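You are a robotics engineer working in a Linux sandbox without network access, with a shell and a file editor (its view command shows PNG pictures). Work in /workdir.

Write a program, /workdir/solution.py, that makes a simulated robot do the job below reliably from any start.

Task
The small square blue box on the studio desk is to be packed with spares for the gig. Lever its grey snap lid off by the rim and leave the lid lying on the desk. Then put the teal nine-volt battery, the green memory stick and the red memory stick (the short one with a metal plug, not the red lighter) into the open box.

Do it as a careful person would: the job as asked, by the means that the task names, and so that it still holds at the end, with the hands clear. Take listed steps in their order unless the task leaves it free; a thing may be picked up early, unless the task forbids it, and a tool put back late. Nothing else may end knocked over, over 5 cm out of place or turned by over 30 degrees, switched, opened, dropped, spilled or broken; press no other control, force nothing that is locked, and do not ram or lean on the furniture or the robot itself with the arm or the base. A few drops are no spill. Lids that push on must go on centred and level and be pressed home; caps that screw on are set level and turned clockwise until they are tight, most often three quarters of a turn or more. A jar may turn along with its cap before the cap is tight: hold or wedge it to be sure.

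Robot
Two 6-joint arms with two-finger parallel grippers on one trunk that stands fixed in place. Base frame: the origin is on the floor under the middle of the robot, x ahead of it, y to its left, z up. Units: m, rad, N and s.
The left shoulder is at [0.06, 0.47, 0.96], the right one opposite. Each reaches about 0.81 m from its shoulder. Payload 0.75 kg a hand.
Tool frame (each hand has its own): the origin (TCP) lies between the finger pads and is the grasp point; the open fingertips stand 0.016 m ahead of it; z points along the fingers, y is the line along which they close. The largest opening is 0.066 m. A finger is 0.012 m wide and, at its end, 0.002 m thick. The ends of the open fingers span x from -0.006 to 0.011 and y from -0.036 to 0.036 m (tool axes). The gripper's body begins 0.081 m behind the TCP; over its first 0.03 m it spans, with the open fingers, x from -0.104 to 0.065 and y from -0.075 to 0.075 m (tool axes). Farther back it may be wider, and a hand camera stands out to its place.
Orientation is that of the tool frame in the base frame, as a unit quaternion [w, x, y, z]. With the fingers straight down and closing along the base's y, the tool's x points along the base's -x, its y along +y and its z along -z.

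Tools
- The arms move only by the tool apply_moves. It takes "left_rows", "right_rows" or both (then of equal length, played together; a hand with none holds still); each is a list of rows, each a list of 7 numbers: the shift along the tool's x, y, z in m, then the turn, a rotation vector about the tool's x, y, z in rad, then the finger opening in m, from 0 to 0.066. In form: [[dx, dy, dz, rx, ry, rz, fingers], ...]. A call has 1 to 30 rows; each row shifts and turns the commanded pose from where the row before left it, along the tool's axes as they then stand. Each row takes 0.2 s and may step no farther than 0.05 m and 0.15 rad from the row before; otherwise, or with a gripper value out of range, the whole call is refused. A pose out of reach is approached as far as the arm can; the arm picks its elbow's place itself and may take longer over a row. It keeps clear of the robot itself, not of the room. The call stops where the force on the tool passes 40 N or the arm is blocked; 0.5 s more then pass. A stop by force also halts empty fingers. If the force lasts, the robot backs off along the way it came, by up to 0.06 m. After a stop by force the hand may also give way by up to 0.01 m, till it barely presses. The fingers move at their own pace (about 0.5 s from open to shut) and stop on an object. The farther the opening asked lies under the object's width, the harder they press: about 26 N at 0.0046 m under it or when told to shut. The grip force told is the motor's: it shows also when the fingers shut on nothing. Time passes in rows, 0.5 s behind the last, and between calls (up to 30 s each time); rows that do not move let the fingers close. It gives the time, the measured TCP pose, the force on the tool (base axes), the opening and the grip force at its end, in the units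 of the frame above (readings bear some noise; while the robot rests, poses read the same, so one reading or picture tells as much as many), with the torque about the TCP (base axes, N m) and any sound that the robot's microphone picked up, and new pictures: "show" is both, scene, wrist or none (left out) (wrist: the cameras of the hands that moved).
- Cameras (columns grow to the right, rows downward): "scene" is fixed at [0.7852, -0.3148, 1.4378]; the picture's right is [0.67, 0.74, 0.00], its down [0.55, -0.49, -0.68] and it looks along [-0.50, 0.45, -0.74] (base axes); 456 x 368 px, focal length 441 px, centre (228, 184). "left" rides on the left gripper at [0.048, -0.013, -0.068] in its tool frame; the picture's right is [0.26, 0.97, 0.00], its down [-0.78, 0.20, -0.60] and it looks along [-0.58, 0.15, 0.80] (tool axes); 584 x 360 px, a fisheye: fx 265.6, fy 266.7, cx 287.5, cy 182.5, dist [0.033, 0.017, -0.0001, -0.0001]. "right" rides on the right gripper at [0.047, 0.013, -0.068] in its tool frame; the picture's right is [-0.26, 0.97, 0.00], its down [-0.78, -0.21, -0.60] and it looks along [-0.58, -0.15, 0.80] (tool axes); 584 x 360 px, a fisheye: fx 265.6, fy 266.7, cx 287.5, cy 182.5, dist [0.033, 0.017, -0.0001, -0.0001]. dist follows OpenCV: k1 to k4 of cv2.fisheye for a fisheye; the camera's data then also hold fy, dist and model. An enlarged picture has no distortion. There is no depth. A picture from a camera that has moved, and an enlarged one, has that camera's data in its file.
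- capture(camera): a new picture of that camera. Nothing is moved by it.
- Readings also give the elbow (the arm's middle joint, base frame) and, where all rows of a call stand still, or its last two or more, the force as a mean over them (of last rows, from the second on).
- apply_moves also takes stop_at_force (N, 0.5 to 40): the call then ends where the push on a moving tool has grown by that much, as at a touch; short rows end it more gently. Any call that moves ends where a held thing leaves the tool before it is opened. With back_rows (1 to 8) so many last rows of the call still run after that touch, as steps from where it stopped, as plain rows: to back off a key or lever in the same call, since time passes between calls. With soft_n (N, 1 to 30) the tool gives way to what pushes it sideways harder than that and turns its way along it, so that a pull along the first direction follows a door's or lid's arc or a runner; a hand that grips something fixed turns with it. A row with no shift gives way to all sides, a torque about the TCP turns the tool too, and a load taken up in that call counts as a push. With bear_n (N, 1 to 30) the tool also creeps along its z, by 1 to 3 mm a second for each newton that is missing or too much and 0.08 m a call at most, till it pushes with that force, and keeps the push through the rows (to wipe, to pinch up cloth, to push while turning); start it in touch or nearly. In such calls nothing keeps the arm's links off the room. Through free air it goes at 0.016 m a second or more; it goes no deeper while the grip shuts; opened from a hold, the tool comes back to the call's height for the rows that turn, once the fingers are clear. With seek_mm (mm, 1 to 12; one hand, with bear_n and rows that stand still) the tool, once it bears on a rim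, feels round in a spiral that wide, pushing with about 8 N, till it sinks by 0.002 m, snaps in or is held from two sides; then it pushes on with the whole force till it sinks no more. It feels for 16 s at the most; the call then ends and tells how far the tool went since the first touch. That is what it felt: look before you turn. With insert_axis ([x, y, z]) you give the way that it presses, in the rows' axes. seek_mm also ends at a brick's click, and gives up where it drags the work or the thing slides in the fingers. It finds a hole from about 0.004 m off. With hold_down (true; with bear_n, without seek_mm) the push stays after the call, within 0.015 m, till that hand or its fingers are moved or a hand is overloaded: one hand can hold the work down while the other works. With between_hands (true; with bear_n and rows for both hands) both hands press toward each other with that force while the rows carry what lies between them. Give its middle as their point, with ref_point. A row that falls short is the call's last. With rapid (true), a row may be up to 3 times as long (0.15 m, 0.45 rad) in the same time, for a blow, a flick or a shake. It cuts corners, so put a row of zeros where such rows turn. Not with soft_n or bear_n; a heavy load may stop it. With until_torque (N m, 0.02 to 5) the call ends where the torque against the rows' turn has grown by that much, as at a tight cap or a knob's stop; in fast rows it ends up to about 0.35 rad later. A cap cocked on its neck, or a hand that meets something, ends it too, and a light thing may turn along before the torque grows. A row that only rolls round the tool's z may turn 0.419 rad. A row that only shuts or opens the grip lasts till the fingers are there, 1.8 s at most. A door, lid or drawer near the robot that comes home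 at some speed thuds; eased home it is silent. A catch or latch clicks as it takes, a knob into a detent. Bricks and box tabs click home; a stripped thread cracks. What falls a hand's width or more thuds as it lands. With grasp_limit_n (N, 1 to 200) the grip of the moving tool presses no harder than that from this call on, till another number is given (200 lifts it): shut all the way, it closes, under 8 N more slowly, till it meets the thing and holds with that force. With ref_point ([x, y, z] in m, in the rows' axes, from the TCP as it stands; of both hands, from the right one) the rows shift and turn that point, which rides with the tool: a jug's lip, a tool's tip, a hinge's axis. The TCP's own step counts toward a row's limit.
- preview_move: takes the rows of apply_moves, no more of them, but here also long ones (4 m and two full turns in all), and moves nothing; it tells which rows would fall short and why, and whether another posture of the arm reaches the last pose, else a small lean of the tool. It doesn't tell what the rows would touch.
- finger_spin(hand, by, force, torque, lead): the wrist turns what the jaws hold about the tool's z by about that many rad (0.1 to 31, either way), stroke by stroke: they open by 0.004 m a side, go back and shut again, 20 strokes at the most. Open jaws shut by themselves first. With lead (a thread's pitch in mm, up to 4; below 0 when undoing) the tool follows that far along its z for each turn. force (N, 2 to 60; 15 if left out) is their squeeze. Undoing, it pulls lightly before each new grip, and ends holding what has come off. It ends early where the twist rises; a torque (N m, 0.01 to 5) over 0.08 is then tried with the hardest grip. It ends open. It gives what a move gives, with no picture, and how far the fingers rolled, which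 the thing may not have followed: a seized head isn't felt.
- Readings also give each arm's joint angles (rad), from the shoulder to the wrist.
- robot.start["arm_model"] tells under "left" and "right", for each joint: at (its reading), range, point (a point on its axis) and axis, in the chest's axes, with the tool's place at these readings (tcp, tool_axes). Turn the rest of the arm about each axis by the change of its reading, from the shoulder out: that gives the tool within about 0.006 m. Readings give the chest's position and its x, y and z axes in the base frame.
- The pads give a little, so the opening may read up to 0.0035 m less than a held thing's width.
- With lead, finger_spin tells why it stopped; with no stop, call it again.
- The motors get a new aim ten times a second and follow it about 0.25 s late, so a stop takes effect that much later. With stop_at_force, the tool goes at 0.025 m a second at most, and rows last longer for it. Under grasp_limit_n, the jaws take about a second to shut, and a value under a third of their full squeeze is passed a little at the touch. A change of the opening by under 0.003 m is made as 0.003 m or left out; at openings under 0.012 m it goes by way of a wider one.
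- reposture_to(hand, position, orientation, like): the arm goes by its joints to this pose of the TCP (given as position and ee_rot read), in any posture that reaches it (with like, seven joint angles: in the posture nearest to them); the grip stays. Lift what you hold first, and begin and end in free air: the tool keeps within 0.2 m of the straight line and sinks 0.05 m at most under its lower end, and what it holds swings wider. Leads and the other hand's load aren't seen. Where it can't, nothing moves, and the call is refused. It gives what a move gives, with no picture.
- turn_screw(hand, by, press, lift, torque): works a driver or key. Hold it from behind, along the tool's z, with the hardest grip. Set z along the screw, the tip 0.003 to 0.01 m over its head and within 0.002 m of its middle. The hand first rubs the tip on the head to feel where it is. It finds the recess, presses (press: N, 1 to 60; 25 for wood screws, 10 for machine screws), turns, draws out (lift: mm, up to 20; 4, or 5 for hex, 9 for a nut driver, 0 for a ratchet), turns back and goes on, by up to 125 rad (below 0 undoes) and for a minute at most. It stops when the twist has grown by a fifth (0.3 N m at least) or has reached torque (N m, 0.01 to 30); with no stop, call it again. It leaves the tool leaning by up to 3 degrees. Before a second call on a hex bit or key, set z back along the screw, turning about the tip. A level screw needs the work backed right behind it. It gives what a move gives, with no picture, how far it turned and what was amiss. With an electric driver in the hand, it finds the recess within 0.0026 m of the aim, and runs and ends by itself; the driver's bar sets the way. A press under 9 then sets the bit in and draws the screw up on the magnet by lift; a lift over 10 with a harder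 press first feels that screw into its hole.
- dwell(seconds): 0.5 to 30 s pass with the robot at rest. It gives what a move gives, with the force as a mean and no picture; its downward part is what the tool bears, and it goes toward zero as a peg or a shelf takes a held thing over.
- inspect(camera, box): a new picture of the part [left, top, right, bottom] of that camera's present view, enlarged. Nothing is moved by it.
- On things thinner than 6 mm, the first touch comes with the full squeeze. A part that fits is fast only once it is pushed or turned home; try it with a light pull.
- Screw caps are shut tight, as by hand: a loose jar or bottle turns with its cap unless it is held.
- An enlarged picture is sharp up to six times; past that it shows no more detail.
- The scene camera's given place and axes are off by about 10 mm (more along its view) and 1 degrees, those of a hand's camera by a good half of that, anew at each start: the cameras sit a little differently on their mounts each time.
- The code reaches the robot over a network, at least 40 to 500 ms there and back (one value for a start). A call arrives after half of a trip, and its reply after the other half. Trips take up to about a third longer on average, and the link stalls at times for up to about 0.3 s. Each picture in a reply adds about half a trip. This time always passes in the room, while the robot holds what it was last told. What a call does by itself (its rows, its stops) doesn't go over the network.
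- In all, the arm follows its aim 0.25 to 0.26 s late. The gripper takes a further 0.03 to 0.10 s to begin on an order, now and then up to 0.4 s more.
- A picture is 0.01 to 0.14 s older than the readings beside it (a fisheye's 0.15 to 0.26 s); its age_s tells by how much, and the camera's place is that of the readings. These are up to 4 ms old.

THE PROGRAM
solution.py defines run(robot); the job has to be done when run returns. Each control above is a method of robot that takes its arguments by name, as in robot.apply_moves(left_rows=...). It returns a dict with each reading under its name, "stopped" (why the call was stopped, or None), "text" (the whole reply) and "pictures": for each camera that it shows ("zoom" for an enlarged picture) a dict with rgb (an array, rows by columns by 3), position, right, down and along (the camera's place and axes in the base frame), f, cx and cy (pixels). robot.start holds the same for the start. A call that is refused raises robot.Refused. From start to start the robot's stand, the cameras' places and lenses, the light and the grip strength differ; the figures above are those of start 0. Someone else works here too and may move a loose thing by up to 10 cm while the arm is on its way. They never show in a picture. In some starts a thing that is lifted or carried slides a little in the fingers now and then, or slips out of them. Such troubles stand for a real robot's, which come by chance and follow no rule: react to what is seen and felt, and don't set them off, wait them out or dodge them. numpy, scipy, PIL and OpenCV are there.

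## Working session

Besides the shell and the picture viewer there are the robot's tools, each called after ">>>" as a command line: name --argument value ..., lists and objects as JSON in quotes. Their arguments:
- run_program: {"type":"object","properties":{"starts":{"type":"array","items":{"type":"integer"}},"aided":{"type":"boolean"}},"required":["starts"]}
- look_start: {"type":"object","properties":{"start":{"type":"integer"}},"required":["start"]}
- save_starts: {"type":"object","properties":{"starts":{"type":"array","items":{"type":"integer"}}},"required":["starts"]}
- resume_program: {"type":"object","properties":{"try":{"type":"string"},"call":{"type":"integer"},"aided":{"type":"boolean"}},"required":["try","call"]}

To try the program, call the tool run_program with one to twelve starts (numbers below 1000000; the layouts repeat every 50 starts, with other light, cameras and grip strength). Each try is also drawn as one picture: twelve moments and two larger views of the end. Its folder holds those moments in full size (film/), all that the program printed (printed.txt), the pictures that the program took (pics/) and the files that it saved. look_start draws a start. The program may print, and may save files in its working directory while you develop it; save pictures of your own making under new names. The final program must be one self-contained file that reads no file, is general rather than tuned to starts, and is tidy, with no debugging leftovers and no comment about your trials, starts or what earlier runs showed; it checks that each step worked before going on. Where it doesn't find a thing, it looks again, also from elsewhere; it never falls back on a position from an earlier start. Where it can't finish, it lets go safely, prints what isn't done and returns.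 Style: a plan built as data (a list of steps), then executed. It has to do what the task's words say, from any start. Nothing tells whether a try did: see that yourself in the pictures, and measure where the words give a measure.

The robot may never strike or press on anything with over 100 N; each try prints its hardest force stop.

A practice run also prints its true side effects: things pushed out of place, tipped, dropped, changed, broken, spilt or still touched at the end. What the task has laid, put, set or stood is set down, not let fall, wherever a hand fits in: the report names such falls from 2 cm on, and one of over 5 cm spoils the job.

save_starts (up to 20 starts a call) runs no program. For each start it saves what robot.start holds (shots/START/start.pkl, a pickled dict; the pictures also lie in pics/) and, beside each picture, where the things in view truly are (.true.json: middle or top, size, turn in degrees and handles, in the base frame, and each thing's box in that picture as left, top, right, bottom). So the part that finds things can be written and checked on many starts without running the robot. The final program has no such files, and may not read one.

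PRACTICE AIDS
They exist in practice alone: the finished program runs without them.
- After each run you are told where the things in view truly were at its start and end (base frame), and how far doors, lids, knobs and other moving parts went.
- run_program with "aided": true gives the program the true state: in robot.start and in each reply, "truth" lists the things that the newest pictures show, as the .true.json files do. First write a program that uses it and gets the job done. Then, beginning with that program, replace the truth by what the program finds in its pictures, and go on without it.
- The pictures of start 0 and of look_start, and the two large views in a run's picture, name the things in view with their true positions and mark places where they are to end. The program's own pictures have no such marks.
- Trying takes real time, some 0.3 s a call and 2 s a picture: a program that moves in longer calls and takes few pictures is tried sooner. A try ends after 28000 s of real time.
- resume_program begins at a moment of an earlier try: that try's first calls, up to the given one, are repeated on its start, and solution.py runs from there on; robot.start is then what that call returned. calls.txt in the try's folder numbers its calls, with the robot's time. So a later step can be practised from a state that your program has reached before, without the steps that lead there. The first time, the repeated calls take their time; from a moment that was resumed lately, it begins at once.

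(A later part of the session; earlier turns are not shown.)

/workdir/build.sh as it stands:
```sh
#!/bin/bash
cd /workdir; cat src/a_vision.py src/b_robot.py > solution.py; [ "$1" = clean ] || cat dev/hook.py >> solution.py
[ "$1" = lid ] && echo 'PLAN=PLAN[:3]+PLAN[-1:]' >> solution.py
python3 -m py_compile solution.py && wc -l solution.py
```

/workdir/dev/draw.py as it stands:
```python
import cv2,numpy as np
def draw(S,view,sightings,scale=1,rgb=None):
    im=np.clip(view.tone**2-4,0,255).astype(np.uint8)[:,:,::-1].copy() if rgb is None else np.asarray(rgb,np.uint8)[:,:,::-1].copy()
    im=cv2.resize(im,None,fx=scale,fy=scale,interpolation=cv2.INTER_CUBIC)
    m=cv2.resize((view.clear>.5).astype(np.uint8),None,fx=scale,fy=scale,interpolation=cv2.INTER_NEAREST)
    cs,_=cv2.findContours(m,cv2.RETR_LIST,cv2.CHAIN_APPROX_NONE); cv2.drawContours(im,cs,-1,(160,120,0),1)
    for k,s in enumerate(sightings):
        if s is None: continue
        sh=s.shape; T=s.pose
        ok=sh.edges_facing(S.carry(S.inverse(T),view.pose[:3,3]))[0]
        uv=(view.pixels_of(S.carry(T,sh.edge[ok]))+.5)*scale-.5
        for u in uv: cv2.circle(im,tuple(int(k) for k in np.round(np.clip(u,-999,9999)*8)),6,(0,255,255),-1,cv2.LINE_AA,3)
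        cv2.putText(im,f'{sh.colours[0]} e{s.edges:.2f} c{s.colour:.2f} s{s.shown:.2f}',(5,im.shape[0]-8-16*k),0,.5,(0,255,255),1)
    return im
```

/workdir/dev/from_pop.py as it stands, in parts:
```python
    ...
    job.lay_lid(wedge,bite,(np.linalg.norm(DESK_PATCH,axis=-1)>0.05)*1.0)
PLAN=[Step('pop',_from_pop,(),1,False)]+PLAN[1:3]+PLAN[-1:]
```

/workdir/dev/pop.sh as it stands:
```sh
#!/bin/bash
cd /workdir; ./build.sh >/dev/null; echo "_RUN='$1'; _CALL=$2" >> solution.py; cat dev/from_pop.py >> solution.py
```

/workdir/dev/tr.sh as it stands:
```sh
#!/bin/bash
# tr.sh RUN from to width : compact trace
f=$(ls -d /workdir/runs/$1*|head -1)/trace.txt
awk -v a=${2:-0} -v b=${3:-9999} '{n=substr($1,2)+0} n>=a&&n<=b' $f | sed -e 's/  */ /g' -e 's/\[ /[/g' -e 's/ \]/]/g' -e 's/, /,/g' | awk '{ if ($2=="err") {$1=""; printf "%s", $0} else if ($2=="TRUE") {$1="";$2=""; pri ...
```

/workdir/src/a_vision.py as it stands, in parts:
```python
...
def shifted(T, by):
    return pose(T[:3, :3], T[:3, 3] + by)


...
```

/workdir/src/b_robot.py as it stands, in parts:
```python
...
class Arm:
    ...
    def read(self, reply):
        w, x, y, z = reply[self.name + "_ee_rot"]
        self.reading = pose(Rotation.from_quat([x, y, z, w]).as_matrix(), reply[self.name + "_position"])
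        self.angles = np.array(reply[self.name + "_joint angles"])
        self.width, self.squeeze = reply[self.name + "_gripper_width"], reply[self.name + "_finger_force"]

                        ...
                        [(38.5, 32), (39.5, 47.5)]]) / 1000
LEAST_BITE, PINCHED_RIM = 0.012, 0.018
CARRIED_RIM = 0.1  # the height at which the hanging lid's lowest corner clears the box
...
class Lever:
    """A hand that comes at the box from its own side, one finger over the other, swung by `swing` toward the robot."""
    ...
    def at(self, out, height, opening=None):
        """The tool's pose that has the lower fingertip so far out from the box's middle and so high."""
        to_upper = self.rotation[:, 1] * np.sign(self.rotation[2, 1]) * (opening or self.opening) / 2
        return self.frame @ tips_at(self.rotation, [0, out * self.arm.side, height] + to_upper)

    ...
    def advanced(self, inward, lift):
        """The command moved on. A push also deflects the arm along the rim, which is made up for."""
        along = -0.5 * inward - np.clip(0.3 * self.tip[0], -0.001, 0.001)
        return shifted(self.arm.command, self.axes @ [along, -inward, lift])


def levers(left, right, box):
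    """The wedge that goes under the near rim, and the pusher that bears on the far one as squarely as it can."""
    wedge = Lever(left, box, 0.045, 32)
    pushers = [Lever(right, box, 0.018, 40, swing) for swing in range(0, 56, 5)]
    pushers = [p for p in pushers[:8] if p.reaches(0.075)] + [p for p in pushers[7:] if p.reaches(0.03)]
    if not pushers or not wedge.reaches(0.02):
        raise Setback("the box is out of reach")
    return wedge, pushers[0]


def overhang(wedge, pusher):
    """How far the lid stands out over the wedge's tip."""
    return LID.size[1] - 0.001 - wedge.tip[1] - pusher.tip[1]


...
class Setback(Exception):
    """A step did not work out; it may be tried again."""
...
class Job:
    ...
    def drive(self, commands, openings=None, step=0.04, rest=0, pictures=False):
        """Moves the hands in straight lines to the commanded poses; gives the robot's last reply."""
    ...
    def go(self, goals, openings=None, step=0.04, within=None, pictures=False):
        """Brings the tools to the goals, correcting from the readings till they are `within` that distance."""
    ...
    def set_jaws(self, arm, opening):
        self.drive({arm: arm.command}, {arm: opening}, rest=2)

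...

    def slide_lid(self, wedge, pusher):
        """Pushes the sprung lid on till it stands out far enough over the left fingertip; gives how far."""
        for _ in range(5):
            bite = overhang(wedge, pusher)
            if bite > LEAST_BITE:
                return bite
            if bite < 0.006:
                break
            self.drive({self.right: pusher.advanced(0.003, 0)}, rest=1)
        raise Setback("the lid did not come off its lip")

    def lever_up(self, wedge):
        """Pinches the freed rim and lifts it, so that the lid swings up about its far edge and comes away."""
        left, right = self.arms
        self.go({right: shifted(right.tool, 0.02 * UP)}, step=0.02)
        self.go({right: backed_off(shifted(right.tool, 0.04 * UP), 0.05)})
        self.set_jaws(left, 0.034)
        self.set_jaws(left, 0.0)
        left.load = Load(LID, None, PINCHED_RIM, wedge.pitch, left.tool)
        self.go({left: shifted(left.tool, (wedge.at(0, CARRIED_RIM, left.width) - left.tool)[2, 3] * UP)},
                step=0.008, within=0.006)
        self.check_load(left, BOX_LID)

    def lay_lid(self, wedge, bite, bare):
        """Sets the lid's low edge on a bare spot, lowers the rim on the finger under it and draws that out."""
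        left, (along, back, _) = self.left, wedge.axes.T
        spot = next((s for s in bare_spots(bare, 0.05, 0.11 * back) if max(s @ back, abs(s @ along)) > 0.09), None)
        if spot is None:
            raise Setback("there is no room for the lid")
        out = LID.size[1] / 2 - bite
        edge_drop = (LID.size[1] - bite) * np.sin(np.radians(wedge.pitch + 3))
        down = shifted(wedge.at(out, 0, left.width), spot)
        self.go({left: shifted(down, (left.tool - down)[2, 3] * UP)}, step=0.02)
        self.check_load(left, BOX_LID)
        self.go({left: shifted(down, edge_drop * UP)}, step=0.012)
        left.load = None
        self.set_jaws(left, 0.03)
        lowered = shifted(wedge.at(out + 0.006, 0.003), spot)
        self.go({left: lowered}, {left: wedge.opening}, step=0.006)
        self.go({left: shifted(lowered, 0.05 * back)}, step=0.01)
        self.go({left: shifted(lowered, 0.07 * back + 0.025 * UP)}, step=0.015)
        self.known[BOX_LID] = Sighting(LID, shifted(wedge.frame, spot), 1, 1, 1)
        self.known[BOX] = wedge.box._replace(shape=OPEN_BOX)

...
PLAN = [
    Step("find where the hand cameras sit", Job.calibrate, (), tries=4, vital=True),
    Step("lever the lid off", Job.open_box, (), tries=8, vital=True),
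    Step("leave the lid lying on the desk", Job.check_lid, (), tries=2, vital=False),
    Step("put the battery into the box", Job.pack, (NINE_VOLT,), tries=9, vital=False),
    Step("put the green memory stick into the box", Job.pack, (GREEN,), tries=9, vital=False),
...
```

>>> resume_program --try "062_start28" --call 24 --aided true

```text
start 28: the program ran to its end; ended at 163 s after 66 calls; force stops 0; side effects: pick tub lid is still touched; picture: runs/067_start28/film.png
truly, at the start (base frame, m): ear plug box middle [0.44, 0.03, 0.771], turned -90.0 degrees; nine volt battery middle [0.48, -0.19, 0.792], turned -90.0 degrees; memory stick middle [0.426, -0.13, 0.787], turned -90.0 degrees; memory stick middle [0.516, -0.12, 0.787], turned -90.0 degrees; ear plug box lid middle [0.44, 0.03, 0.803], turned -90.0 degrees; white adapter lead middle [0.515, -0.023, 0.759]; usb plug middle [0.516, -0.03, 0.754], turned 80.0 degrees; video adapter middle [0.57, 0.065, 0.755], turned 76.0 degrees; laptop lid middle [0.476, -0.241, 0.78], turned to -0.0 degrees (shut 0.0, open 103.0); loose usb cable middle [0.61, 0.081, 0.755]; jack plug middle [0.572, -0.044, 0.754], turned 13.0 degrees; laptop middle [0.483, -0.241, 0.761], turned -86.0 degrees; usb plug middle [0.627, 0.215, 0.754], turned -62.0 degrees; usb plug middle [0.624, -0.069, 0.754], turned 38.0 degrees; loose audio cable middle [0.702, 0.058, 0.763]; loose usb cable middle [0.703, 0.031, 0.758]
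truly, at the end (base frame, m): ear plug box middle [0.494, 0.021, 0.771], turned -79.0 degrees; nine volt battery middle [0.48, -0.19, 0.792], turned -90.0 degrees; memory stick middle [0.426, -0.13, 0.787], turned -90.0 degrees; memory stick middle [0.516, -0.12, 0.787], turned -90.0 degrees; ear plug box lid middle [0.315, 0.34, 0.94], turned -163.0 degrees; laptop lid middle [0.476, -0.241, 0.78], turned to -0.0 degrees (shut 0.0, open 103.0); laptop middle [0.483, -0.241, 0.761], turned -86.0 degrees; kick fader middle [0.414, -0.548, 0.815], slid to -0.0 (shut 0.0, open 0.08); first f key middle [0.464, -0.574, 0.856], turned to -0.0 degrees (shut 0.0, open 4.0); snare fader middle [0.414, -0.583, 0.815], slid to -0.0 (shut 0.0, open 0.08); first f sharp key middle [0.484, -0.586, 0.865], turned to -0.0 degrees (shut 0.0, open 6.0); first g key middle [0.46, -0.598, 0.855], turned to -0.0 degrees (shut 0.0, open 4.0); hats fader middle [0.414, -0.617, 0.815], slid to -0.0 (shut 0.0, open 0.08); first g sharp key middle [0.484, -0.609, 0.865], turned to -0.0 degrees (shut 0.0, open 6.0); first a key middle [0.46, -0.62, 0.855], turned to -0.0 degrees (shut 0.0, open 4.0); first a sharp key middle [0.484, -0.631, 0.865], turned to -0.0 degrees (shut 0.0, open 6.0)
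truly, parts that move: laptop lid turns from 0 (shut) to 103 (open) degrees: -0 at the start, -0 to -0 on the way, -0 at the end; kick fader slides from 0 (shut) to 80 (open) mm: -0 at the start, -0 to -0 on the way, -0 at the end; first f key turns from 0 (shut) to 4 (open) degrees: -0 at the start, -0 to -0 on the way, -0 at the end; snare fader slides from 0 (shut) to 80 (open) mm: -0 at the start, -0 to -0 on the way, -0 at the end; first f sharp key turns from 0 (shut) to 6 (open) degrees: -0 at the start, -0 to -0 on the way, -0 at the end; first g key turns from 0 (shut) to 4 (open) degrees: -0 at the start, -0 to -0 on the way, -0 at the end; hats fader slides from 0 (shut) to 80 (open) mm: -0 at the start, -0 to -0 on the way, -0 at the end; first g sharp key turns from 0 (shut) to 6 (open) degrees: -0 at the start, -0 to -0 on the way, -0 at the end
pop: the lid did not come off its lip
lever the lid off: the lid did not come off its lip
leave the lid lying on the desk: the lid is not seen lying flat on the desk
leave the lid lying on the desk: the lid is not seen lying flat on the desk
Not done: pop; leave the lid lying on the desk
```

```bash
cd /workdir && dev/tr.sh 067_start28 0 36 150 | grep -v -e wide -e near
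```

```text
[0] tips [2.4 34.5 43.7] [0.9 32.6 58.8]
[0] == slide_lid 
[0] == recover
  T  box [444,30,771] y-89 t0 | battery [480,-190,792] y-90 t0 | stick [426,-130,787] y-90 t0 | stick [516,-120,787] y-90 t0 | lid [445,30,807] y-91 t
[1] l 455,69,829 lag 1,-1,4 w45.0 f0 F5 r 464,-13,838 lag 3,2,3 w39.6 f0 F6
  T  lid [444,30,804] y-92 t0
[2] l 455,111,829 lag -1,1,-15 w45.0 f0 F19 r 464,-51,839 lag -0,-2,-21 w39.6 f0 F20 err 1,3,-7 2,-3,-8
[3] l 457,111,881 lag -2,3,-18 w45.0 f0 F11 err 1,0,-2
[4] r 464,-52,881 lag -2,-4,-24 w39.6 f0 F10 err -0,-1,-3
[4] == survey
[5] r 303,-308,984 lag 4,-7,-12 w39.6 f0 F13 err 3,-8,-9
[6] l 382,67,959 lag -2,7,1 w59.9 f0 F21 err 0,3,1
[7] == close_in 
[8] l 445,124,878 lag -0,2,3 w45.0 f0 F9 r 440,-51,880 lag -1,-7,-3 w17.6 f0 F17 err -4,3,-7 -3,-4,-5
[9] l 460,98,851 lag 4,-1,7 w45.0 f0 F11 r 464,-44,852 lag -1,-3,-4 w17.6 f0 F18 err 5,-2,2 3,-3,-6
[10] l 459,81,823 lag 0,0,5 w45.0 f0 F16 r 461,-25,836 lag -2,-1,1 w17.6 f0 F19 err 0,-1,-1 -1,1,-1
  T  box [445,31,771] y-89 t0 | lid [445,32,804] y-92 t0
[11] l 458,73,814 lag 1,1,6 w45.0 f0 F16 r 463,-21,827 lag 0,-1,7 w17.8 f1 F19 err 1,-0,0 0,0,3
[11] == spring_snap 
  T  box [445,32,771] y-89 t0
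[12] l 457,74,813 lag 0,3,-4 w45.0 f0 F3 r 463,-20,827 lag 0,-2,3 w17.6 f0 F19
[13] l 455,74,812 lag -1,4,-14 w45.0 f0 F12 r 462,-19,827 lag -0,-2,-0 w17.6 f0 F5
[14] l 454,73,813 lag -3,4,-15 w45.0 f0 F10 r 462,-19,827 lag -0,-3,-4 w18.0 f0 F8
  T  lid [445,32,804] y-92 t1
[15] l 454,72,815 lag -3,4,-16 w45.0 f0 F10 r 462,-19,826 lag -1,-4,-9 w18.0 f2 F4
  T  lid [444,32,804] y-93 t0
[16] l 454,72,816 lag -4,5,-17 w45.2 f0 F9 r 461,-19,827 lag -2,-5,-13 w17.8 f1 F5
[17] HEARD snap None
  T  box [445,31,771] y-90 t0 | lid [444,31,804] y-93 t0
[17] l 454,71,817 lag -4,6,-17 w45.0 f0 F9 r 459,-17,828 lag -4,-5,-17 w17.6 f0 F8
  T  box [445,30,771] y-89 t0 | lid [445,30,805] y-93 t0
[18] l 454,70,818 lag -4,6,-16 w45.2 f0 F9 r 460,-17,828 lag -4,-6,-19 w17.6 f0 F10
  T  box [447,29,773] y-88 t3 | lid [447,31,806] y-92 t2
[19] l 455,70,819 lag -4,7,-15 w45.2 f0 F9 r 461,-16,830 lag -3,-6,-19 w17.8 f0 F9
  T  box [448,29,773] y-89 t3 | lid [448,31,806] y-92 t3
[20] l 456,69,820 lag -3,8,-14 w45.4 f2 F10 r 461,-16,830 lag -3,-7,-17 w17.8 f1 F9
  T  box [450,28,774] y-89 t5 | lid [450,32,807] y-93 t5
[21] l 458,69,821 lag -2,9,-12 w45.7 f3 F14 r 463,-16,832 lag -2,-8,-11 w18.0 f1 F14
  T  box [452,28,777] y-88 t10 | lid [452,34,810] y-92 t9
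[22] l 459,70,821 lag 1,11,-10 w45.9 f3 F15 r 466,-14,836 lag 1,-8,-3 w18.4 f3 F21
[23] HEARD pop None
  T  box [454,28,778] y-87 t11 | lid [454,35,810] y-92 t11
[23] l 460,70,821 lag 2,12,-9 w45.9 f3 F11 r 467,-13,837 lag 3,-8,3 w18.4 f2 F22
[23] == slide_lid 
[23] == recover
  T  box [474,31,771] y-72 t0 | lid [474,31,805] y-96 t2
[24] l 460,70,824 lag 1,1,4 w45.0 f0 F3 r 466,-11,838 lag -1,2,1 w40.3 f0 F10
  T  lid [474,31,804] y-96 t0
[25] l 462,112,828 lag -1,2,-13 w45.0 f0 F20 r 463,-46,845 lag -2,0,-15 w40.3 f0 F20 err 1,3,-4 -0,-1,-2
[26] l 462,112,888 lag -3,3,-15 w45.0 f0 F11 err -0,0,1
[27] r 462,-48,888 lag -5,-2,-17 w40.3 f0 F10 err -1,-1,1
[27] == survey
[28] r 300,-304,994 lag 1,-2,-6 w40.3 f0 F14 err 0,-4,-3
[29] l 396,59,965 lag -2,6,5 w59.9 f0 F23 err -0,2,4
[30] == close_in 
[31] l 485,119,888 lag -2,1,4 w45.0 f0 F18 r 464,-48,886 lag -2,-3,4 w18.4 f0 F17 err -1,0,1 -4,0,0
[32] l 491,100,847 lag 4,1,8 w45.0 f0 F6 r 484,-40,856 lag -4,1,3 w18.4 f0 F18 err 1,1,-1 0,0,-1
[33] l 489,81,823 lag -1,-0,5 w45.0 f0 F17 r 490,-27,836 lag 0,-2,4 w18.4 f0 F19 err -1,-2,-0 3,-1,-0
  T  box [475,30,771] y-76 t0 | lid [475,31,804] y-99 t0
[34] l 491,74,815 lag 1,2,6 w45.2 f1 F20 r 486,-21,826 lag -2,-1,8 w18.5 f0 F20 err 0,1,1 -2,-0,3
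[34] == spring_snap 
  T  box [477,30,771] y-78 t0 | lid [477,31,804] y-102 t0
[35] l 490,73,814 lag -0,3,-4 w45.0 f0 F6 r 486,-20,826 lag -1,-1,1 w18.5 f1 F12
  T  box [477,31,771] y-78 t0
[36] l 489,74,813 lag -1,4,-14 w45.0 f0 F7 r 486,-19,826 lag -1,-2,-3 w18.5 f0 F16
```

```bash
cd /workdir && dev/tr.sh 053_start26 21 36 150 | grep -v -e wide -e near; for r in 054 055 056; do echo "## $r"; cut -c1-170 runs/${r}_start26/printed.txt | head -24; tail -22 runs/${r}_start26/solution.py | cut -c1-170 | grep -v '^$' | tail -12; done
```

```text
  T  box [388,79,773] y-90 t3 | lid [388,81,805] y-90 t3
[21] l 392,117,815 lag 0,8,-4 w45.6 f2 r 387,41,817 lag 1,-9,-25 w18.6 f2
[22] HEARD pop None
  T  box [390,79,773] y-90 t4 | lid [390,82,807] y-90 t4
[22] l 393,117,815 lag 2,9,-3 w45.6 f2 r 389,42,820 lag 3,-10,-20 w18.6 f2
[22] == slide_lid 
  T  box [394,84,771] y-90 t0 | lid [394,84,805] y-90 t0
[23] l 393,118,811 lag 2,-2,7 w63.7 f0 r 392,43,815 lag 3,3,9 w18.1 f0 err 2,1,-1 2,1,2
  T  box [399,90,771] y-88 t0 | lid [399,91,805] y-89 t0
[24] r 398,50,815 lag 8,-6,4 w18.6 f2 err 9,-4,2
  T  box [402,93,773] y-87 t4 | lid [402,96,806] y-89 t2
[25] r 401,56,816 lag 13,-9,6 w19.0 f3 err 12,-6,4
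  T  box [403,94,773] y-87 t4 | lid [403,98,806] y-89 t2
[26] r 402,58,816 lag 15,-10,9 w19.2 f4 err 14,-7,4
  T  box [404,95,773] y-86 t4 | lid [404,100,807] y-89 t2
[27] r 403,59,816 lag 16,-10,9 w19.5 f5 err 15,-7,4
  T  box [405,96,773] y-86 t4 | lid [405,100,807] y-89 t2
[28] r 404,60,816 lag 17,-11,9 w19.5 f4 err 15,-8,4
[29] HEARD None stopped in row 2 (right hand): the held thing left the tool; the commanded pose is now the measured one
  T  box [402,89,771] y-88 t0 | lid [399,110,803] y-93 t0
  T  lid [399,112,803] y-93 t0
[30] r 388,71,813 lag 2,1,7 w18.1 f0 err -0,3,0
  T  box [403,85,771] y-89 t0 | lid [399,111,805] y-93 t8
[31] l 394,123,808 lag 1,1,0 w44.8 f0
[31] == lever_up 
  T  box [402,84,771] y-89 t0 | lid [399,112,805] y-93 t9
[32] r 389,71,834 lag -1,-2,-18 w18.1 f0 err -0,1,1
[33] r 392,32,908 lag 0,0,-13 w18.1 f0 err 1,-1,2
  T  box [402,82,771] y-90 t0 | lid [399,108,807] y-94 t14
[34] l 394,122,808 lag 1,0,0 w34.0 f0
  T  box [397,85,771] y-102 t0 | lid [400,107,815] y-109 t37
[35] l 397,116,821 lag 4,-6,13 w14.6 f31
  T  box [394,90,771] y-103 t0 | lid [400,111,841] y-110 t39
[36] l 396,120,848 lag -2,0,-11 w13.9 f29 err -0,4,-6
[36] == lay_lid 
## 054
1 rest l 393.0,117.7,810.8 c0,0,0 F2,-2,5 w63.7 f0 | r 392.4,43.0,814.7 c0,0,0 F-1,-0,6 w18.2 f0 | box 394,84,771 y-90 t0 lid 394,84,804 y-90 t0  
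2 right back, open l 392.8,117.8,810.6 c0,0,0 F1,-1,4 w63.7 f0 | r 392.7,35.5,806.9 c0,-8,-9 F4,4,6 w40.5 f0 | box 394,84,771 y-90 t0 lid 394,84,805 y-90 t1  
3 back l 392.5,118.1,810.4 c0,0,0 F1,-0,5 w63.7 f0 | r 393.0,33.6,805.3 c0,-12,-9 F8,11,3 w41.0 f2 | box 394,84,771 y-90 t0 lid 394,83,804 y-90 t3  
4 up l 392.4,118.2,810.2 c0,0,0 F2,-1,4 w63.7 f0 | r 392.5,29.1,806.7 c0,-12,9 F13,14,-7 w40.6 f2 | box 394,82,773 y-90 t3 lid 394,80,807 y-90 t6  
5 up l 392.3,118.3,810.0 c0,0,0 F1,-1,5 w63.7 f0 | r 391.1,27.0,809.7 c0,-12,21 F14,14,-10 w40.2 f0 | box 394,79,771 y-91 t0 lid 394,79,804 y-93 t0  
6 push l 392.2,118.4,809.9 c0,0,0 F-0,-1,4 w63.7 f0 | r 388.9,28.2,809.7 c0,-8,21 F-2,-1,-6 w40.2 f0 |   
7 push l 392.1,118.5,809.8 c0,0,0 F0,-0,4 w63.7 f0 | r 389.1,30.9,812.4 c0,-4,21 F-5,-6,-4 w40.2 f0 |   
8 push l 392.0,118.6,809.6 c0,0,0 F-1,-0,4 w63.7 f0 | r 389.2,35.2,816.6 c0,0,21 F-6,-8,-3 w40.2 f0 |   
9 push l 391.9,118.6,809.5 c0,0,0 F-1,0,4 w63.7 f0 | r 389.4,40.6,821.8 c0,4,21 F-9,-10,1 w40.2 f0 |   
10 push l 391.8,118.6,809.1 c0,0,0 F-0,0,5 w63.7 f0 | r 389.3,45.1,825.4 c0,8,21 F-11,-13,3 w40.3 f0 |   
11 push l 391.8,118.7,809.0 c0,0,0 F-1,0,3 w63.7 f0 | r 390.9,49.8,830.6 c0,12,21 F-13,-16,5 w40.3 f0 | box 394,83,771 y-90 t0 lid 394,84,804 y-91 t0  
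12 push l 391.8,118.8,808.9 c0,0,0 F-1,0,4 w63.8 f0 | r 391.2,53.2,830.2 c0,16,21 F-14,-16,4 w40.3 f0 | box 394,86,772 y-90 t1 lid 394,87,805 y-90 t1  
13 push l 391.9,119.0,808.7 c0,0,0 F-1,-0,4 w63.8 f1 | r 391.6,57.4,830.6 c0,20,21 F-13,-16,6 w40.3 f0 | box 395,86,777 y-89 t10 lid 395,92,810 y-90 t10  
import sys; sys.path.insert(0,'/workdir/dev')
from exp import *
def run(robot):
    x=X(robot,gl=0.064,gr=0.018)
    x.go(tag='rest')
    x.go(r=(0,-8,-9),gr=40,tag='right back, open')
    x.go(r=(0,-4,0),tag='back')
    x.go(r=(0,0,18),tag='up')
    x.go(r=(0,0,12),tag='up')
    for k in range(8): x.go(r=(0,4,0),tag='push')
## 055
1 left back, up l 389.9,126.4,816.4 c0,6,20 F9,-7,-11 w44.7 f0 | r 393.9,43.2,813.6 c0,0,-8 F-3,-4,10 w18.5 f1 | box 395,83,771 y-90 t0 lid 395,84,804 y-90 t2  
2 left up l 390.6,126.2,826.6 c0,6,30 F9,-6,-9 w44.7 f0 | r 394.0,43.2,813.5 c0,0,-8 F-3,-4,10 w18.6 f2 | box 395,84,771 y-90 t0 lid 395,84,804 y-90 t2  
3 squeeze l 389.9,126.0,826.6 c0,3,30 F4,-2,-8 w44.7 f0 | r 394.0,43.3,813.5 c0,2,-8 F-10,-12,11 w18.6 f2 |   
4 squeeze l 387.7,124.0,826.7 c0,0,30 F-0,2,-7 w44.7 f0 | r 394.8,45.0,813.3 c0,4,-8 F-11,-14,12 w18.6 f1 | box 396,85,771 y-90 t0 lid 396,85,804 y-90 t2  
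5 squeeze l 389.6,123.9,826.6 c0,-3,30 F-3,8,-4 w45.1 f1 | r 395.8,45.5,813.2 c0,6,-8 F-13,-19,14 w18.5 f2 | box 396,86,771 y-90 t0 lid 396,86,804 y-89 t2  
6 lift l 390.1,123.7,827.0 c0,-3,32 F-2,7,-5 w45.1 f2 | r 396.2,45.4,812.9 c0,6,-3 F-4,-10,9 w18.8 f2 | box 396,86,771 y-89 t0 lid 397,86,804 y-88 t2  
7 lift l 390.1,123.5,827.4 c0,-3,34 F0,4,-8 w44.9 f1 | r 396.2,45.1,812.8 c0,6,2 F-2,-4,6 w19.0 f3 |   
8 lift l 389.5,122.8,829.5 c0,-3,36 F1,4,-9 w44.9 f1 | r 396.0,44.5,813.1 c0,6,7 F4,2,1 w18.8 f3 | box 396,85,771 y-89 t0 lid 396,85,804 y-88 t3  
9 lift l 389.2,121.8,831.4 c0,-3,38 F1,3,-10 w44.9 f1 | r 395.5,43.5,813.2 c0,6,12 F8,7,-3 w18.6 f2 | box 396,85,771 y-89 t0 lid 396,84,804 y-88 t3  
10 lift l 388.9,121.0,833.1 c0,-3,40 F0,2,-9 w44.9 f1 | r 394.7,42.7,813.7 c0,6,17 F10,8,-6 w18.5 f1 | box 395,84,771 y-89 t0 lid 395,83,805 y-88 t2  
11 lift l 389.3,120.9,835.9 c0,-3,42 F4,0,-9 w44.8 f1 | r 393.8,42.4,814.7 c0,6,22 F7,7,-6 w18.3 f1 | box 395,83,771 y-89 t0 lid 394,83,805 y-89 t1  
12 lift l 389.0,120.5,838.2 c0,-3,44 F2,-1,-10 w44.7 f0 | r 392.0,41.9,814.9 c0,6,27 F6,6,-8 w18.2 f1 | box 393,83,771 y-89 t0 lid 393,82,805 y-89 t2  
import sys; sys.path.insert(0,'/workdir/dev')
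from exp import *
def run(robot):
    x=X(robot,gl=0.064,gr=0.018)
    x.go(l=(0,6,20),r=(0,0,-8),gl=45,tag='left back, up')
    x.go(l=(0,0,10),tag='left up')
    for k in range(3): x.go(l=(0,-3,0),r=(0,2,0),tag='squeeze')
    for k in range(7): x.go(l=(0,0,2),r=(0,0,5),tag='lift')
## 056
1 left back, up l 389.8,126.3,816.4 c0,6,20 F9,-7,-11 w44.7 f0 | r 391.8,39.9,814.3 c0,0,18 F9,10,-5 w18.5 f1 | box 394,81,771 y-90 t0 lid 394,81,805 y-91 t1  
2 left up l 390.4,126.2,824.3 c0,6,28 F9,-6,-9 w44.7 f0 | r 390.6,38.4,815.0 c0,0,25 F12,14,-9 w18.1 f1 | box 393,80,771 y-90 t0 lid 393,79,804 y-92 t0  
3 squeeze l 389.4,125.9,824.6 c0,3,28 F4,-2,-8 w44.7 f0 | r 390.0,38.5,815.0 c-1,2,25 F4,4,-7 w18.1 f1 | box 393,80,771 y-90 t0 lid 393,79,804 y-93 t0  
4 squeeze l 387.2,123.5,824.8 c0,0,28 F-2,2,-7 w44.7 f0 | r 387.0,40.6,815.2 c-2,5,25 F-2,-3,-5 w18.1 f0 | box 393,81,771 y-90 t0 lid 393,81,804 y-93 t0  
5 squeeze l 387.8,121.5,825.6 c0,-3,28 F-2,4,-5 w44.8 f1 | r 385.8,42.2,816.6 c-3,8,25 F-5,-8,-3 w18.1 f1 | box 393,83,771 y-90 t0 lid 393,83,804 y-90 t0  
6 lift l 388.5,121.0,825.7 c0,-4,30 F-1,5,-6 w44.9 f0 | r 386.1,42.0,816.6 c-3,8,28 F-5,-7,-4 w18.2 f0 |   
7 lift l 388.5,120.7,826.0 c0,-4,32 F0,2,-9 w44.9 f1 | r 386.3,41.7,816.6 c-3,8,30 F-2,-5,-6 w18.2 f1 | box 393,83,771 y-90 t0 lid 393,82,805 y-90 t0  
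8 lift l 388.0,120.6,827.0 c0,-4,34 F-0,4,-8 w44.9 f1 | r 386.5,41.9,816.7 c-3,9,32 F0,-2,-8 w18.2 f1 |   
9 lift l 388.3,120.2,828.4 c0,-5,36 F0,4,-10 w44.9 f1 | r 386.7,41.6,816.8 c-3,10,35 F-4,-5,-8 w18.2 f0 | box 393,82,771 y-90 t0 lid 393,82,805 y-90 t1  
10 lift l 388.8,119.9,830.6 c0,-6,38 F4,2,-10 w44.9 f0 | r 386.8,41.4,817.1 c-3,10,38 F-0,-3,-9 w18.3 f1 | box 393,82,771 y-90 t0 lid 394,82,805 y-90 t1  
11 lift l 388.7,119.9,831.6 c0,-6,40 F-0,5,-8 w44.9 f1 | r 387.2,41.6,817.9 c-3,10,40 F-3,-6,-10 w18.3 f1 | box 393,82,771 y-90 t0 lid 394,82,806 y-90 t1  
12 lift l 388.7,120.1,833.5 c0,-6,42 F1,5,-10 w45.1 f1 | r 387.4,41.8,819.5 c-3,11,42 F-3,-7,-9 w18.5 f2 | box 394,82,771 y-90 t0 lid 394,82,808 y-90 t1  
import sys; sys.path.insert(0,'/workdir/dev')
from exp import *
def run(robot):
    x=X(robot,gl=0.064,gr=0.018)
    x.go(l=(0,6,20),r=(0,0,18),gl=45,tag='left back, up')
    x.go(l=(0,0,8),r=(0,0,7),tag='left up')
    for k in range(3): x.go(l=(0,-3,0),r=(-1,2.5,0),tag='squeeze')
    for k in range(7): x.go(l=(0,-.5,2),r=(0,.5,2.5),tag='lift')
```

```bash
cd /workdir && python3 - <<'E'
p='src/b_robot.py'; s=open(p).read()
a=s.index('    def slide_lid'); b=s.index('    def lever_up')
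s=s[:a]+'''    def slide_lid(self, wedge, pusher):
        """Pushes the sprung lid on till it stands out far enough over the left fingertip; gives how far.

        While the lid still sits on its lip, the left jaws narrow, so that the lower finger raises the rim.
        """
        for _ in range(8):
            bite = overhang(wedge, pusher)
            if bite > LEAST_BITE:
                return bite
            if bite < 0.006 and wedge.opening > 0.03:
                wedge.opening -= 0.006
            self.drive({self.left: wedge.advanced(0, 0), self.right: pusher.advanced(0.002, 0)},
                       {self.left: wedge.opening}, rest=1)
        raise Setback("the lid did not come off its lip")

'''+s[b:]
s=s.replace('''        lowered = shifted(wedge.at(out + 0.006, 0.003), spot)
        self.go({left: lowered}, {left: wedge.opening}, step=0.006)''','''        lowered = shifted(wedge.at(out + 0.006, 0.003, WEDGE_OPENING), spot)
        self.go({left: lowered}, {left: WEDGE_OPENING}, step=0.006)''')
s=s.replace('wedge = Lever(left, box, 0.045, 32)','wedge = Lever(left, box, WEDGE_OPENING, 32)')
s=s.replace('LEAST_BITE, PINCHED_RIM = 0.012, 0.018','WEDGE_OPENING, LEAST_BITE, PINCHED_RIM = 0.045, 0.012, 0.018')
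s=s.replace('''        self.set_jaws(left, 0.034)
''','''        self.set_jaws(left, min(wedge.opening, 0.034))
''')
open(p,'w').write(s)
h=open('dev/from_pop.py').read()
h=h.replace("+PLAN[1:3]+PLAN[-1:]","")
open('dev/from_pop.py','w').write(h)
E
dev/pop.sh 062_start28 24
```

```text
(no output)
```

>>> resume_program --try "062_start28" --call 24 --aided true

```text
start 28: the program ran to its end; ended at 67 s after 16 calls; force stops 0; side effects: none; picture: runs/068_start28/film.png
truly, at the start (base frame, m): ear plug box middle [0.44, 0.03, 0.771], turned -90.0 degrees; nine volt battery middle [0.48, -0.19, 0.792], turned -90.0 degrees; memory stick middle [0.426, -0.13, 0.787], turned -90.0 degrees; memory stick middle [0.516, -0.12, 0.787], turned -90.0 degrees; ear plug box lid middle [0.44, 0.03, 0.803], turned -90.0 degrees; white adapter lead middle [0.515, -0.023, 0.759]; usb plug middle [0.516, -0.03, 0.754], turned 80.0 degrees; video adapter middle [0.57, 0.065, 0.755], turned 76.0 degrees; laptop lid middle [0.476, -0.241, 0.78], turned to -0.0 degrees (shut 0.0, open 103.0); loose usb cable middle [0.61, 0.081, 0.755]; jack plug middle [0.572, -0.044, 0.754], turned 13.0 degrees; laptop middle [0.483, -0.241, 0.761], turned -86.0 degrees; usb plug middle [0.627, 0.215, 0.754], turned -62.0 degrees; usb plug middle [0.624, -0.069, 0.754], turned 38.0 degrees; loose audio cable middle [0.702, 0.058, 0.763]; loose usb cable middle [0.703, 0.031, 0.758]
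truly, at the end (base frame, m): ear plug box middle [0.442, 0.035, 0.771], turned -100.0 degrees; nine volt battery middle [0.48, -0.19, 0.792], turned -90.0 degrees; memory stick middle [0.426, -0.13, 0.787], turned -90.0 degrees; memory stick middle [0.516, -0.12, 0.787], turned -90.0 degrees; ear plug box lid middle [0.443, 0.146, 0.761], turned -106.0 degrees; white adapter lead middle [0.515, -0.023, 0.759]; usb plug middle [0.516, -0.03, 0.754], turned 80.0 degrees; usb plug middle [0.627, 0.215, 0.754], turned -62.0 degrees; jack plug middle [0.572, -0.044, 0.754], turned 13.0 degrees; video adapter middle [0.57, 0.065, 0.755], turned 76.0 degrees; loose usb cable middle [0.61, 0.081, 0.755]; laptop lid middle [0.476, -0.241, 0.78], turned to -0.0 degrees (shut 0.0, open 103.0); usb plug middle [0.624, -0.069, 0.754], turned 38.0 degrees; laptop middle [0.483, -0.241, 0.761], turned -86.0 degrees; lighter middle [0.699, -0.018, 0.757], turned -164.0 degrees; loose audio cable middle [0.702, 0.058, 0.763]
truly, parts that move: laptop lid turns from 0 (shut) to 103 (open) degrees: -0 at the start, -0 to -0 on the way, -0 at the end
Done.
```

```bash
cd /workdir && dev/tr.sh 068_start28 0 14 130 | grep -v -e wide -e near
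```

```text
[0] tips [2.4 34.5 43.7] [0.9 32.6 58.8]
[0] == slide_lid 
  T  box [447,28,776] y-88 t5 | battery [480,-190,792] y-90 t0 | stick [426,-130,787] y-90 t0 | stick [516,-120,787] y-90 t0 | lid
[1] l 456,71,825 lag 6,14,-10 w40.1 f4 F10 r 463,-15,835 lag 7,-15,-11 w18.7 f2 F20
  T  box [448,29,777] y-87 t3 | lid [448,32,811] y-90 t1
[2] l 457,72,824 lag 8,15,-11 w34.4 f4 F11 r 464,-15,835 lag 11,-17,-11 w19.1 f3 F20
  T  box [442,33,771] y-95 t0 | lid [443,43,810] y-110 t42
[3] l 448,60,830 lag -0,3,-5 w26.6 f1 F6 r 451,-1,837 lag -1,-5,-9 w18.0 f0 F13
[3] == lever_up 
  T  lid [442,43,810] y-111 t43
[4] r 453,-1,854 lag -2,-5,-25 w18.0 f0 F8 err 2,0,-3
  T  lid [443,43,810] y-111 t43
[5] r 455,-46,923 lag 2,-4,-18 w18.0 f0 F21 err 3,-6,-2
[6] l 448,60,829 lag -1,3,-6 w26.6 f0 F3
  T  box [444,33,771] y-99 t1 | lid [445,39,815] y-117 t39
[7] l 448,58,834 lag -0,1,-1 w15.1 f33 F4
  T  box [442,35,771] y-100 t0 | lid [446,39,849] y-117 t39
[8] l 449,57,868 lag -2,3,-15 w14.9 f33 F18 err 1,-1,-1
[8] == lay_lid 
  T  lid [446,141,842] y-117 t40
[9] l 449,159,861 lag 0,1,-15 w14.9 f34 F18 err 2,3,-7
  T  lid [446,136,786] y-117 t38
[10] l 450,154,803 lag 5,-1,17 w14.9 f33 F29 err 4,-1,11
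  T  lid [444,137,782] y-113 t40
[11] l 450,154,803 lag 5,-1,17 w29.9 f0 F2
  T  lid [443,143,772] y-106 t18
[12] l 446,155,782 lag 6,-0,10 w43.9 f0 F19 err -1,1,-2
  T  lid [443,146,761] y-106 t0
[13] l 444,200,783 lag -0,-6,-6 w43.9 f0 F15 err -0,-4,-2
[14] l 445,226,801 lag 1,-0,-14 w44.8 f0 F17 err 1,2,-8
[14] cpu 0.17829865000000006
```

```bash
cd /workdir && dev/pop.sh 062_start26 24
```

```text
(no output)
```

>>> resume_program --try "062_start26" --call 24 --aided true

```text
start 26: the program ran to its end; ended at 65 s after 14 calls; force stops 0; side effects: none; picture: runs/069_start26/film.png
truly, at the start (base frame, m): ear plug box middle [0.39, 0.08, 0.771], turned -90.0 degrees; nine volt battery middle [0.43, -0.14, 0.792], turned -90.0 degrees; memory stick middle [0.376, -0.08, 0.787], turned -90.0 degrees; memory stick middle [0.466, -0.07, 0.787], turned -90.0 degrees; laptop lid middle [0.426, -0.191, 0.78], turned to -0.0 degrees (shut 0.0, open 103.0); laptop middle [0.433, -0.191, 0.761], turned -86.0 degrees; ear plug box lid middle [0.39, 0.08, 0.803], turned -90.0 degrees; white adapter lead middle [0.465, 0.027, 0.759]; usb plug middle [0.466, 0.02, 0.754], turned 80.0 degrees; jack plug middle [0.522, 0.006, 0.754], turned 13.0 degrees; usb plug middle [0.574, -0.019, 0.754], turned 38.0 degrees; video adapter middle [0.52, 0.115, 0.755], turned 76.0 degrees; usb hub lead middle [0.628, -0.226, 0.754]; loose usb cable middle [0.56, 0.131, 0.755]; usb hub middle [0.666, -0.07, 0.76], turned -78.0 degrees; lighter middle [0.649, 0.032, 0.757], turned -164.0 degrees
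truly, at the end (base frame, m): ear plug box middle [0.393, 0.078, 0.771], turned -87.0 degrees; nine volt battery middle [0.43, -0.14, 0.792], turned -90.0 degrees; memory stick middle [0.376, -0.08, 0.787], turned -90.0 degrees; memory stick middle [0.466, -0.07, 0.787], turned -90.0 degrees; ear plug box lid middle [0.391, 0.095, 0.803], turned -91.0 degrees; white adapter lead middle [0.465, 0.027, 0.759]; usb plug middle [0.466, 0.02, 0.754], turned 80.0 degrees; jack plug middle [0.522, 0.006, 0.754], turned 13.0 degrees; video adapter middle [0.52, 0.115, 0.755], turned 76.0 degrees; loose usb cable middle [0.56, 0.131, 0.755]; usb plug middle [0.574, -0.019, 0.754], turned 38.0 degrees; laptop lid middle [0.426, -0.191, 0.78], turned to -0.0 degrees (shut 0.0, open 103.0); laptop middle [0.433, -0.191, 0.761], turned -86.0 degrees; usb plug middle [0.577, 0.265, 0.754], turned -62.0 degrees; lighter middle [0.649, 0.032, 0.757], turned -164.0 degrees; loose audio cable middle [0.652, 0.108, 0.763]
truly, parts that move: laptop lid turns from 0 (shut) to 103 (open) degrees: -0 at the start, -0 to -0 on the way, -0 at the end; kick fader slides from 0 (shut) to 80 (open) mm: -0 at the start, -0 to -0 on the way, -0 at the end; first f key turns from 0 (shut) to 4 (open) degrees: -0 at the start, -0 to -0 on the way, -0 at the end; snare fader slides from 0 (shut) to 80 (open) mm: -0 at the start, -0 to -0 on the way, -0 at the end; first f sharp key turns from 0 (shut) to 6 (open) degrees: -0 at the start, -0 to -0 on the way, -0 at the end; first g key turns from 0 (shut) to 4 (open) degrees: -0 at the start, -0 to -0 on the way, -0 at the end; red keyboard octave down button slides from 0 (shut) to 2 (open) mm: -0 at the start, -0 to -0 on the way, -0 at the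 end; first g sharp key turns from 0 (shut) to 6 (open) degrees: -0 at the start, -0 to -0 on the way, -0 at the end
pop: the lid did not come off its lip
Not done: pop
```

```bash
cd /workdir && dev/tr.sh 069_start26 0 10 130 | grep -v -e wide -e near;  dev/pop.sh 062_start20 20
```

```text
[0] tips [0.1 34.8 42.2] [-0.1 33.9 56.9]
[0] == slide_lid 
  T  box [392,79,775] y-88 t6 | battery [430,-140,792] y-90 t0 | stick [376,-80,787] y-90 t0 | stick [466,-70,787] y-90 t0 | lid [
[1] l 393,119,814 lag 4,11,-2 w40.2 f4 F17 r 393,43,823 lag 8,-13,-9 w18.8 f3 F22
  T  box [393,79,776] y-88 t6 | lid [394,84,809] y-88 t5
[2] l 394,121,813 lag 5,13,-3 w34.9 f5 F20 r 394,44,824 lag 11,-14,-7 w18.9 f3 F23
  T  box [394,79,771] y-88 t0 | lid [395,84,810] y-89 t4
[3] l 395,121,812 lag 7,14,-4 w30.2 f18 F13 r 395,44,824 lag 14,-16,-8 w19.5 f4 F25
  T  lid [396,84,810] y-88 t4
[4] l 396,122,812 lag 9,14,-4 w30.1 f18 F15 r 396,44,824 lag 16,-18,-8 w19.6 f5 F30
  T  lid [396,85,810] y-88 t4
[5] l 396,122,812 lag 10,15,-4 w30.1 f18 F15 r 396,45,824 lag 19,-19,-8 w19.7 f7 F26
  T  lid [395,85,809] y-88 t4
[6] l 396,123,812 lag 11,15,-5 w30.0 f18 F16 r 396,45,823 lag 21,-20,-8 w20.2 f7 F22
  T  lid [395,86,809] y-88 t4
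[7] l 395,123,811 lag 11,16,-5 w30.0 f18 F17 r 395,46,823 lag 22,-21,-9 w20.3 f8 F24
  T  lid [394,87,808] y-88 t4
[8] l 394,124,810 lag 11,17,-6 w30.0 f18 F17 r 394,47,822 lag 24,-22,-9 w20.4 f8 F25
[8] == recover
  T  box [393,78,771] y-87 t0 | lid [391,93,805] y-90 t3
[9] l 393,125,812 lag -1,1,2 w40.0 f0 F6 r 394,48,823 lag -0,1,1 w40.3 f0 F12
  T  lid [391,95,803] y-91 t0
[10] l 392,165,815 lag -2,1,-9 w40.0 f0 F15 r 397,13,830 lag -0,-0,-15 w40.3 f0 F23 err 1,2,-4 1,-1,-2
```

>>> resume_program --try "062_start20" --call 20 --aided true

```text
start 20: the program ran to its end; ended at 63 s after 15 calls; force stops 0; side effects: none; picture: runs/070_start20/film.png
truly, at the start (base frame, m): ear plug box middle [0.39, 0.08, 0.771], turned -90.0 degrees; nine volt battery middle [0.43, -0.14, 0.792], turned -90.0 degrees; memory stick middle [0.376, -0.08, 0.787], turned -90.0 degrees; memory stick middle [0.466, -0.07, 0.787], turned -90.0 degrees; ear plug box lid middle [0.39, 0.08, 0.803], turned -90.0 degrees; laptop lid middle [0.426, -0.191, 0.78], turned to -0.0 degrees (shut 0.0, open 103.0); laptop middle [0.433, -0.191, 0.761], turned -86.0 degrees; white adapter lead middle [0.465, 0.027, 0.759]; usb plug middle [0.466, 0.02, 0.754], turned 80.0 degrees; jack plug middle [0.522, 0.006, 0.754], turned 13.0 degrees; video adapter middle [0.52, 0.115, 0.755], turned 76.0 degrees; usb plug middle [0.574, -0.019, 0.754], turned 38.0 degrees; loose usb cable middle [0.56, 0.131, 0.755]; usb plug middle [0.577, 0.265, 0.754], turned -62.0 degrees; usb hub lead middle [0.628, -0.226, 0.754]; usb hub middle [0.666, -0.07, 0.76], turned -78.0 degrees
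truly, at the end (base frame, m): ear plug box middle [0.393, 0.1, 0.771], turned -89.0 degrees; nine volt battery middle [0.43, -0.14, 0.792], turned -90.0 degrees; memory stick middle [0.376, -0.08, 0.787], turned -90.0 degrees; memory stick middle [0.466, -0.07, 0.787], turned -90.0 degrees; ear plug box lid middle [0.4, 0.219, 0.761], turned -90.0 degrees; white adapter lead middle [0.465, 0.027, 0.759]; usb plug middle [0.466, 0.02, 0.754], turned 80.0 degrees; usb plug middle [0.577, 0.265, 0.754], turned -62.0 degrees; video adapter middle [0.52, 0.115, 0.755], turned 76.0 degrees; jack plug middle [0.522, 0.006, 0.754], turned 13.0 degrees; loose usb cable middle [0.56, 0.131, 0.755]; laptop lid middle [0.426, -0.191, 0.78], turned to -0.0 degrees (shut 0.0, open 103.0); usb plug middle [0.574, -0.019, 0.754], turned 38.0 degrees; laptop middle [0.433, -0.191, 0.761], turned -86.0 degrees; loose audio cable middle [0.652, 0.108, 0.763]; lighter middle [0.649, 0.032, 0.757], turned -164.0 degrees
truly, parts that move: laptop lid turns from 0 (shut) to 103 (open) degrees: -0 at the start, -0 to -0 on the way, -0 at the end
Done.
```

```bash
cd /workdir && dev/tr.sh 070_start20 0 10 130 | grep -v -e wide -e near
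```

```text
[0] tips [-2.8 32.9 40.4] [-2.2 35.4 56.1]
[0] == slide_lid 
  T  box [393,78,775] y-88 t7 | battery [430,-140,792] y-90 t0 | stick [376,-80,787] y-90 t0 | stick [466,-70,787] y-90 t0 | lid [
[1] l 382,109,816 lag 1,9,-8 w39.7 f3 F14 r 398,42,831 lag 6,-9,-6 w18.6 f3 F24
  T  box [392,88,771] y-89 t0 | lid [390,91,812] y-90 t14
[2] l 379,103,818 lag -2,3,-6 w32.6 f0 F6 r 390,49,833 lag -0,-4,-4 w17.9 f0 F16
[2] == lever_up 
  T  lid [390,92,812] y-90 t15
[3] r 392,50,850 lag -1,-5,-25 w17.9 f0 F15 err 1,2,-3
  T  lid [391,91,812] y-90 t15
[4] r 389,9,916 lag -2,-2,-22 w17.9 f0 F20 err -3,-4,-6
  T  lid [391,91,812] y-90 t16
[5] l 380,102,819 lag -2,2,-5 w32.6 f0 F4
  T  box [394,96,771] y-89 t0 | lid [393,91,821] y-90 t34
[6] l 382,97,830 lag 0,-3,5 w16.6 f30 F5
  T  box [393,100,771] y-89 t0 | lid [395,93,853] y-89 t38
[7] l 385,98,862 lag -2,2,-10 w15.0 f30 F11 err 3,1,-1
[7] == lay_lid 
  T  lid [398,203,852] y-88 t39
[8] l 388,208,862 lag -0,-2,-7 w15.0 f30 F15 err -1,0,-1
  T  lid [398,204,782] y-89 t40
[9] l 388,207,794 lag 0,-1,5 w14.7 f30 F15 err -0,-1,-0
  T  lid [399,206,779] y-90 t34
[10] l 390,207,793 lag 2,-2,5 w29.8 f0 F11
```

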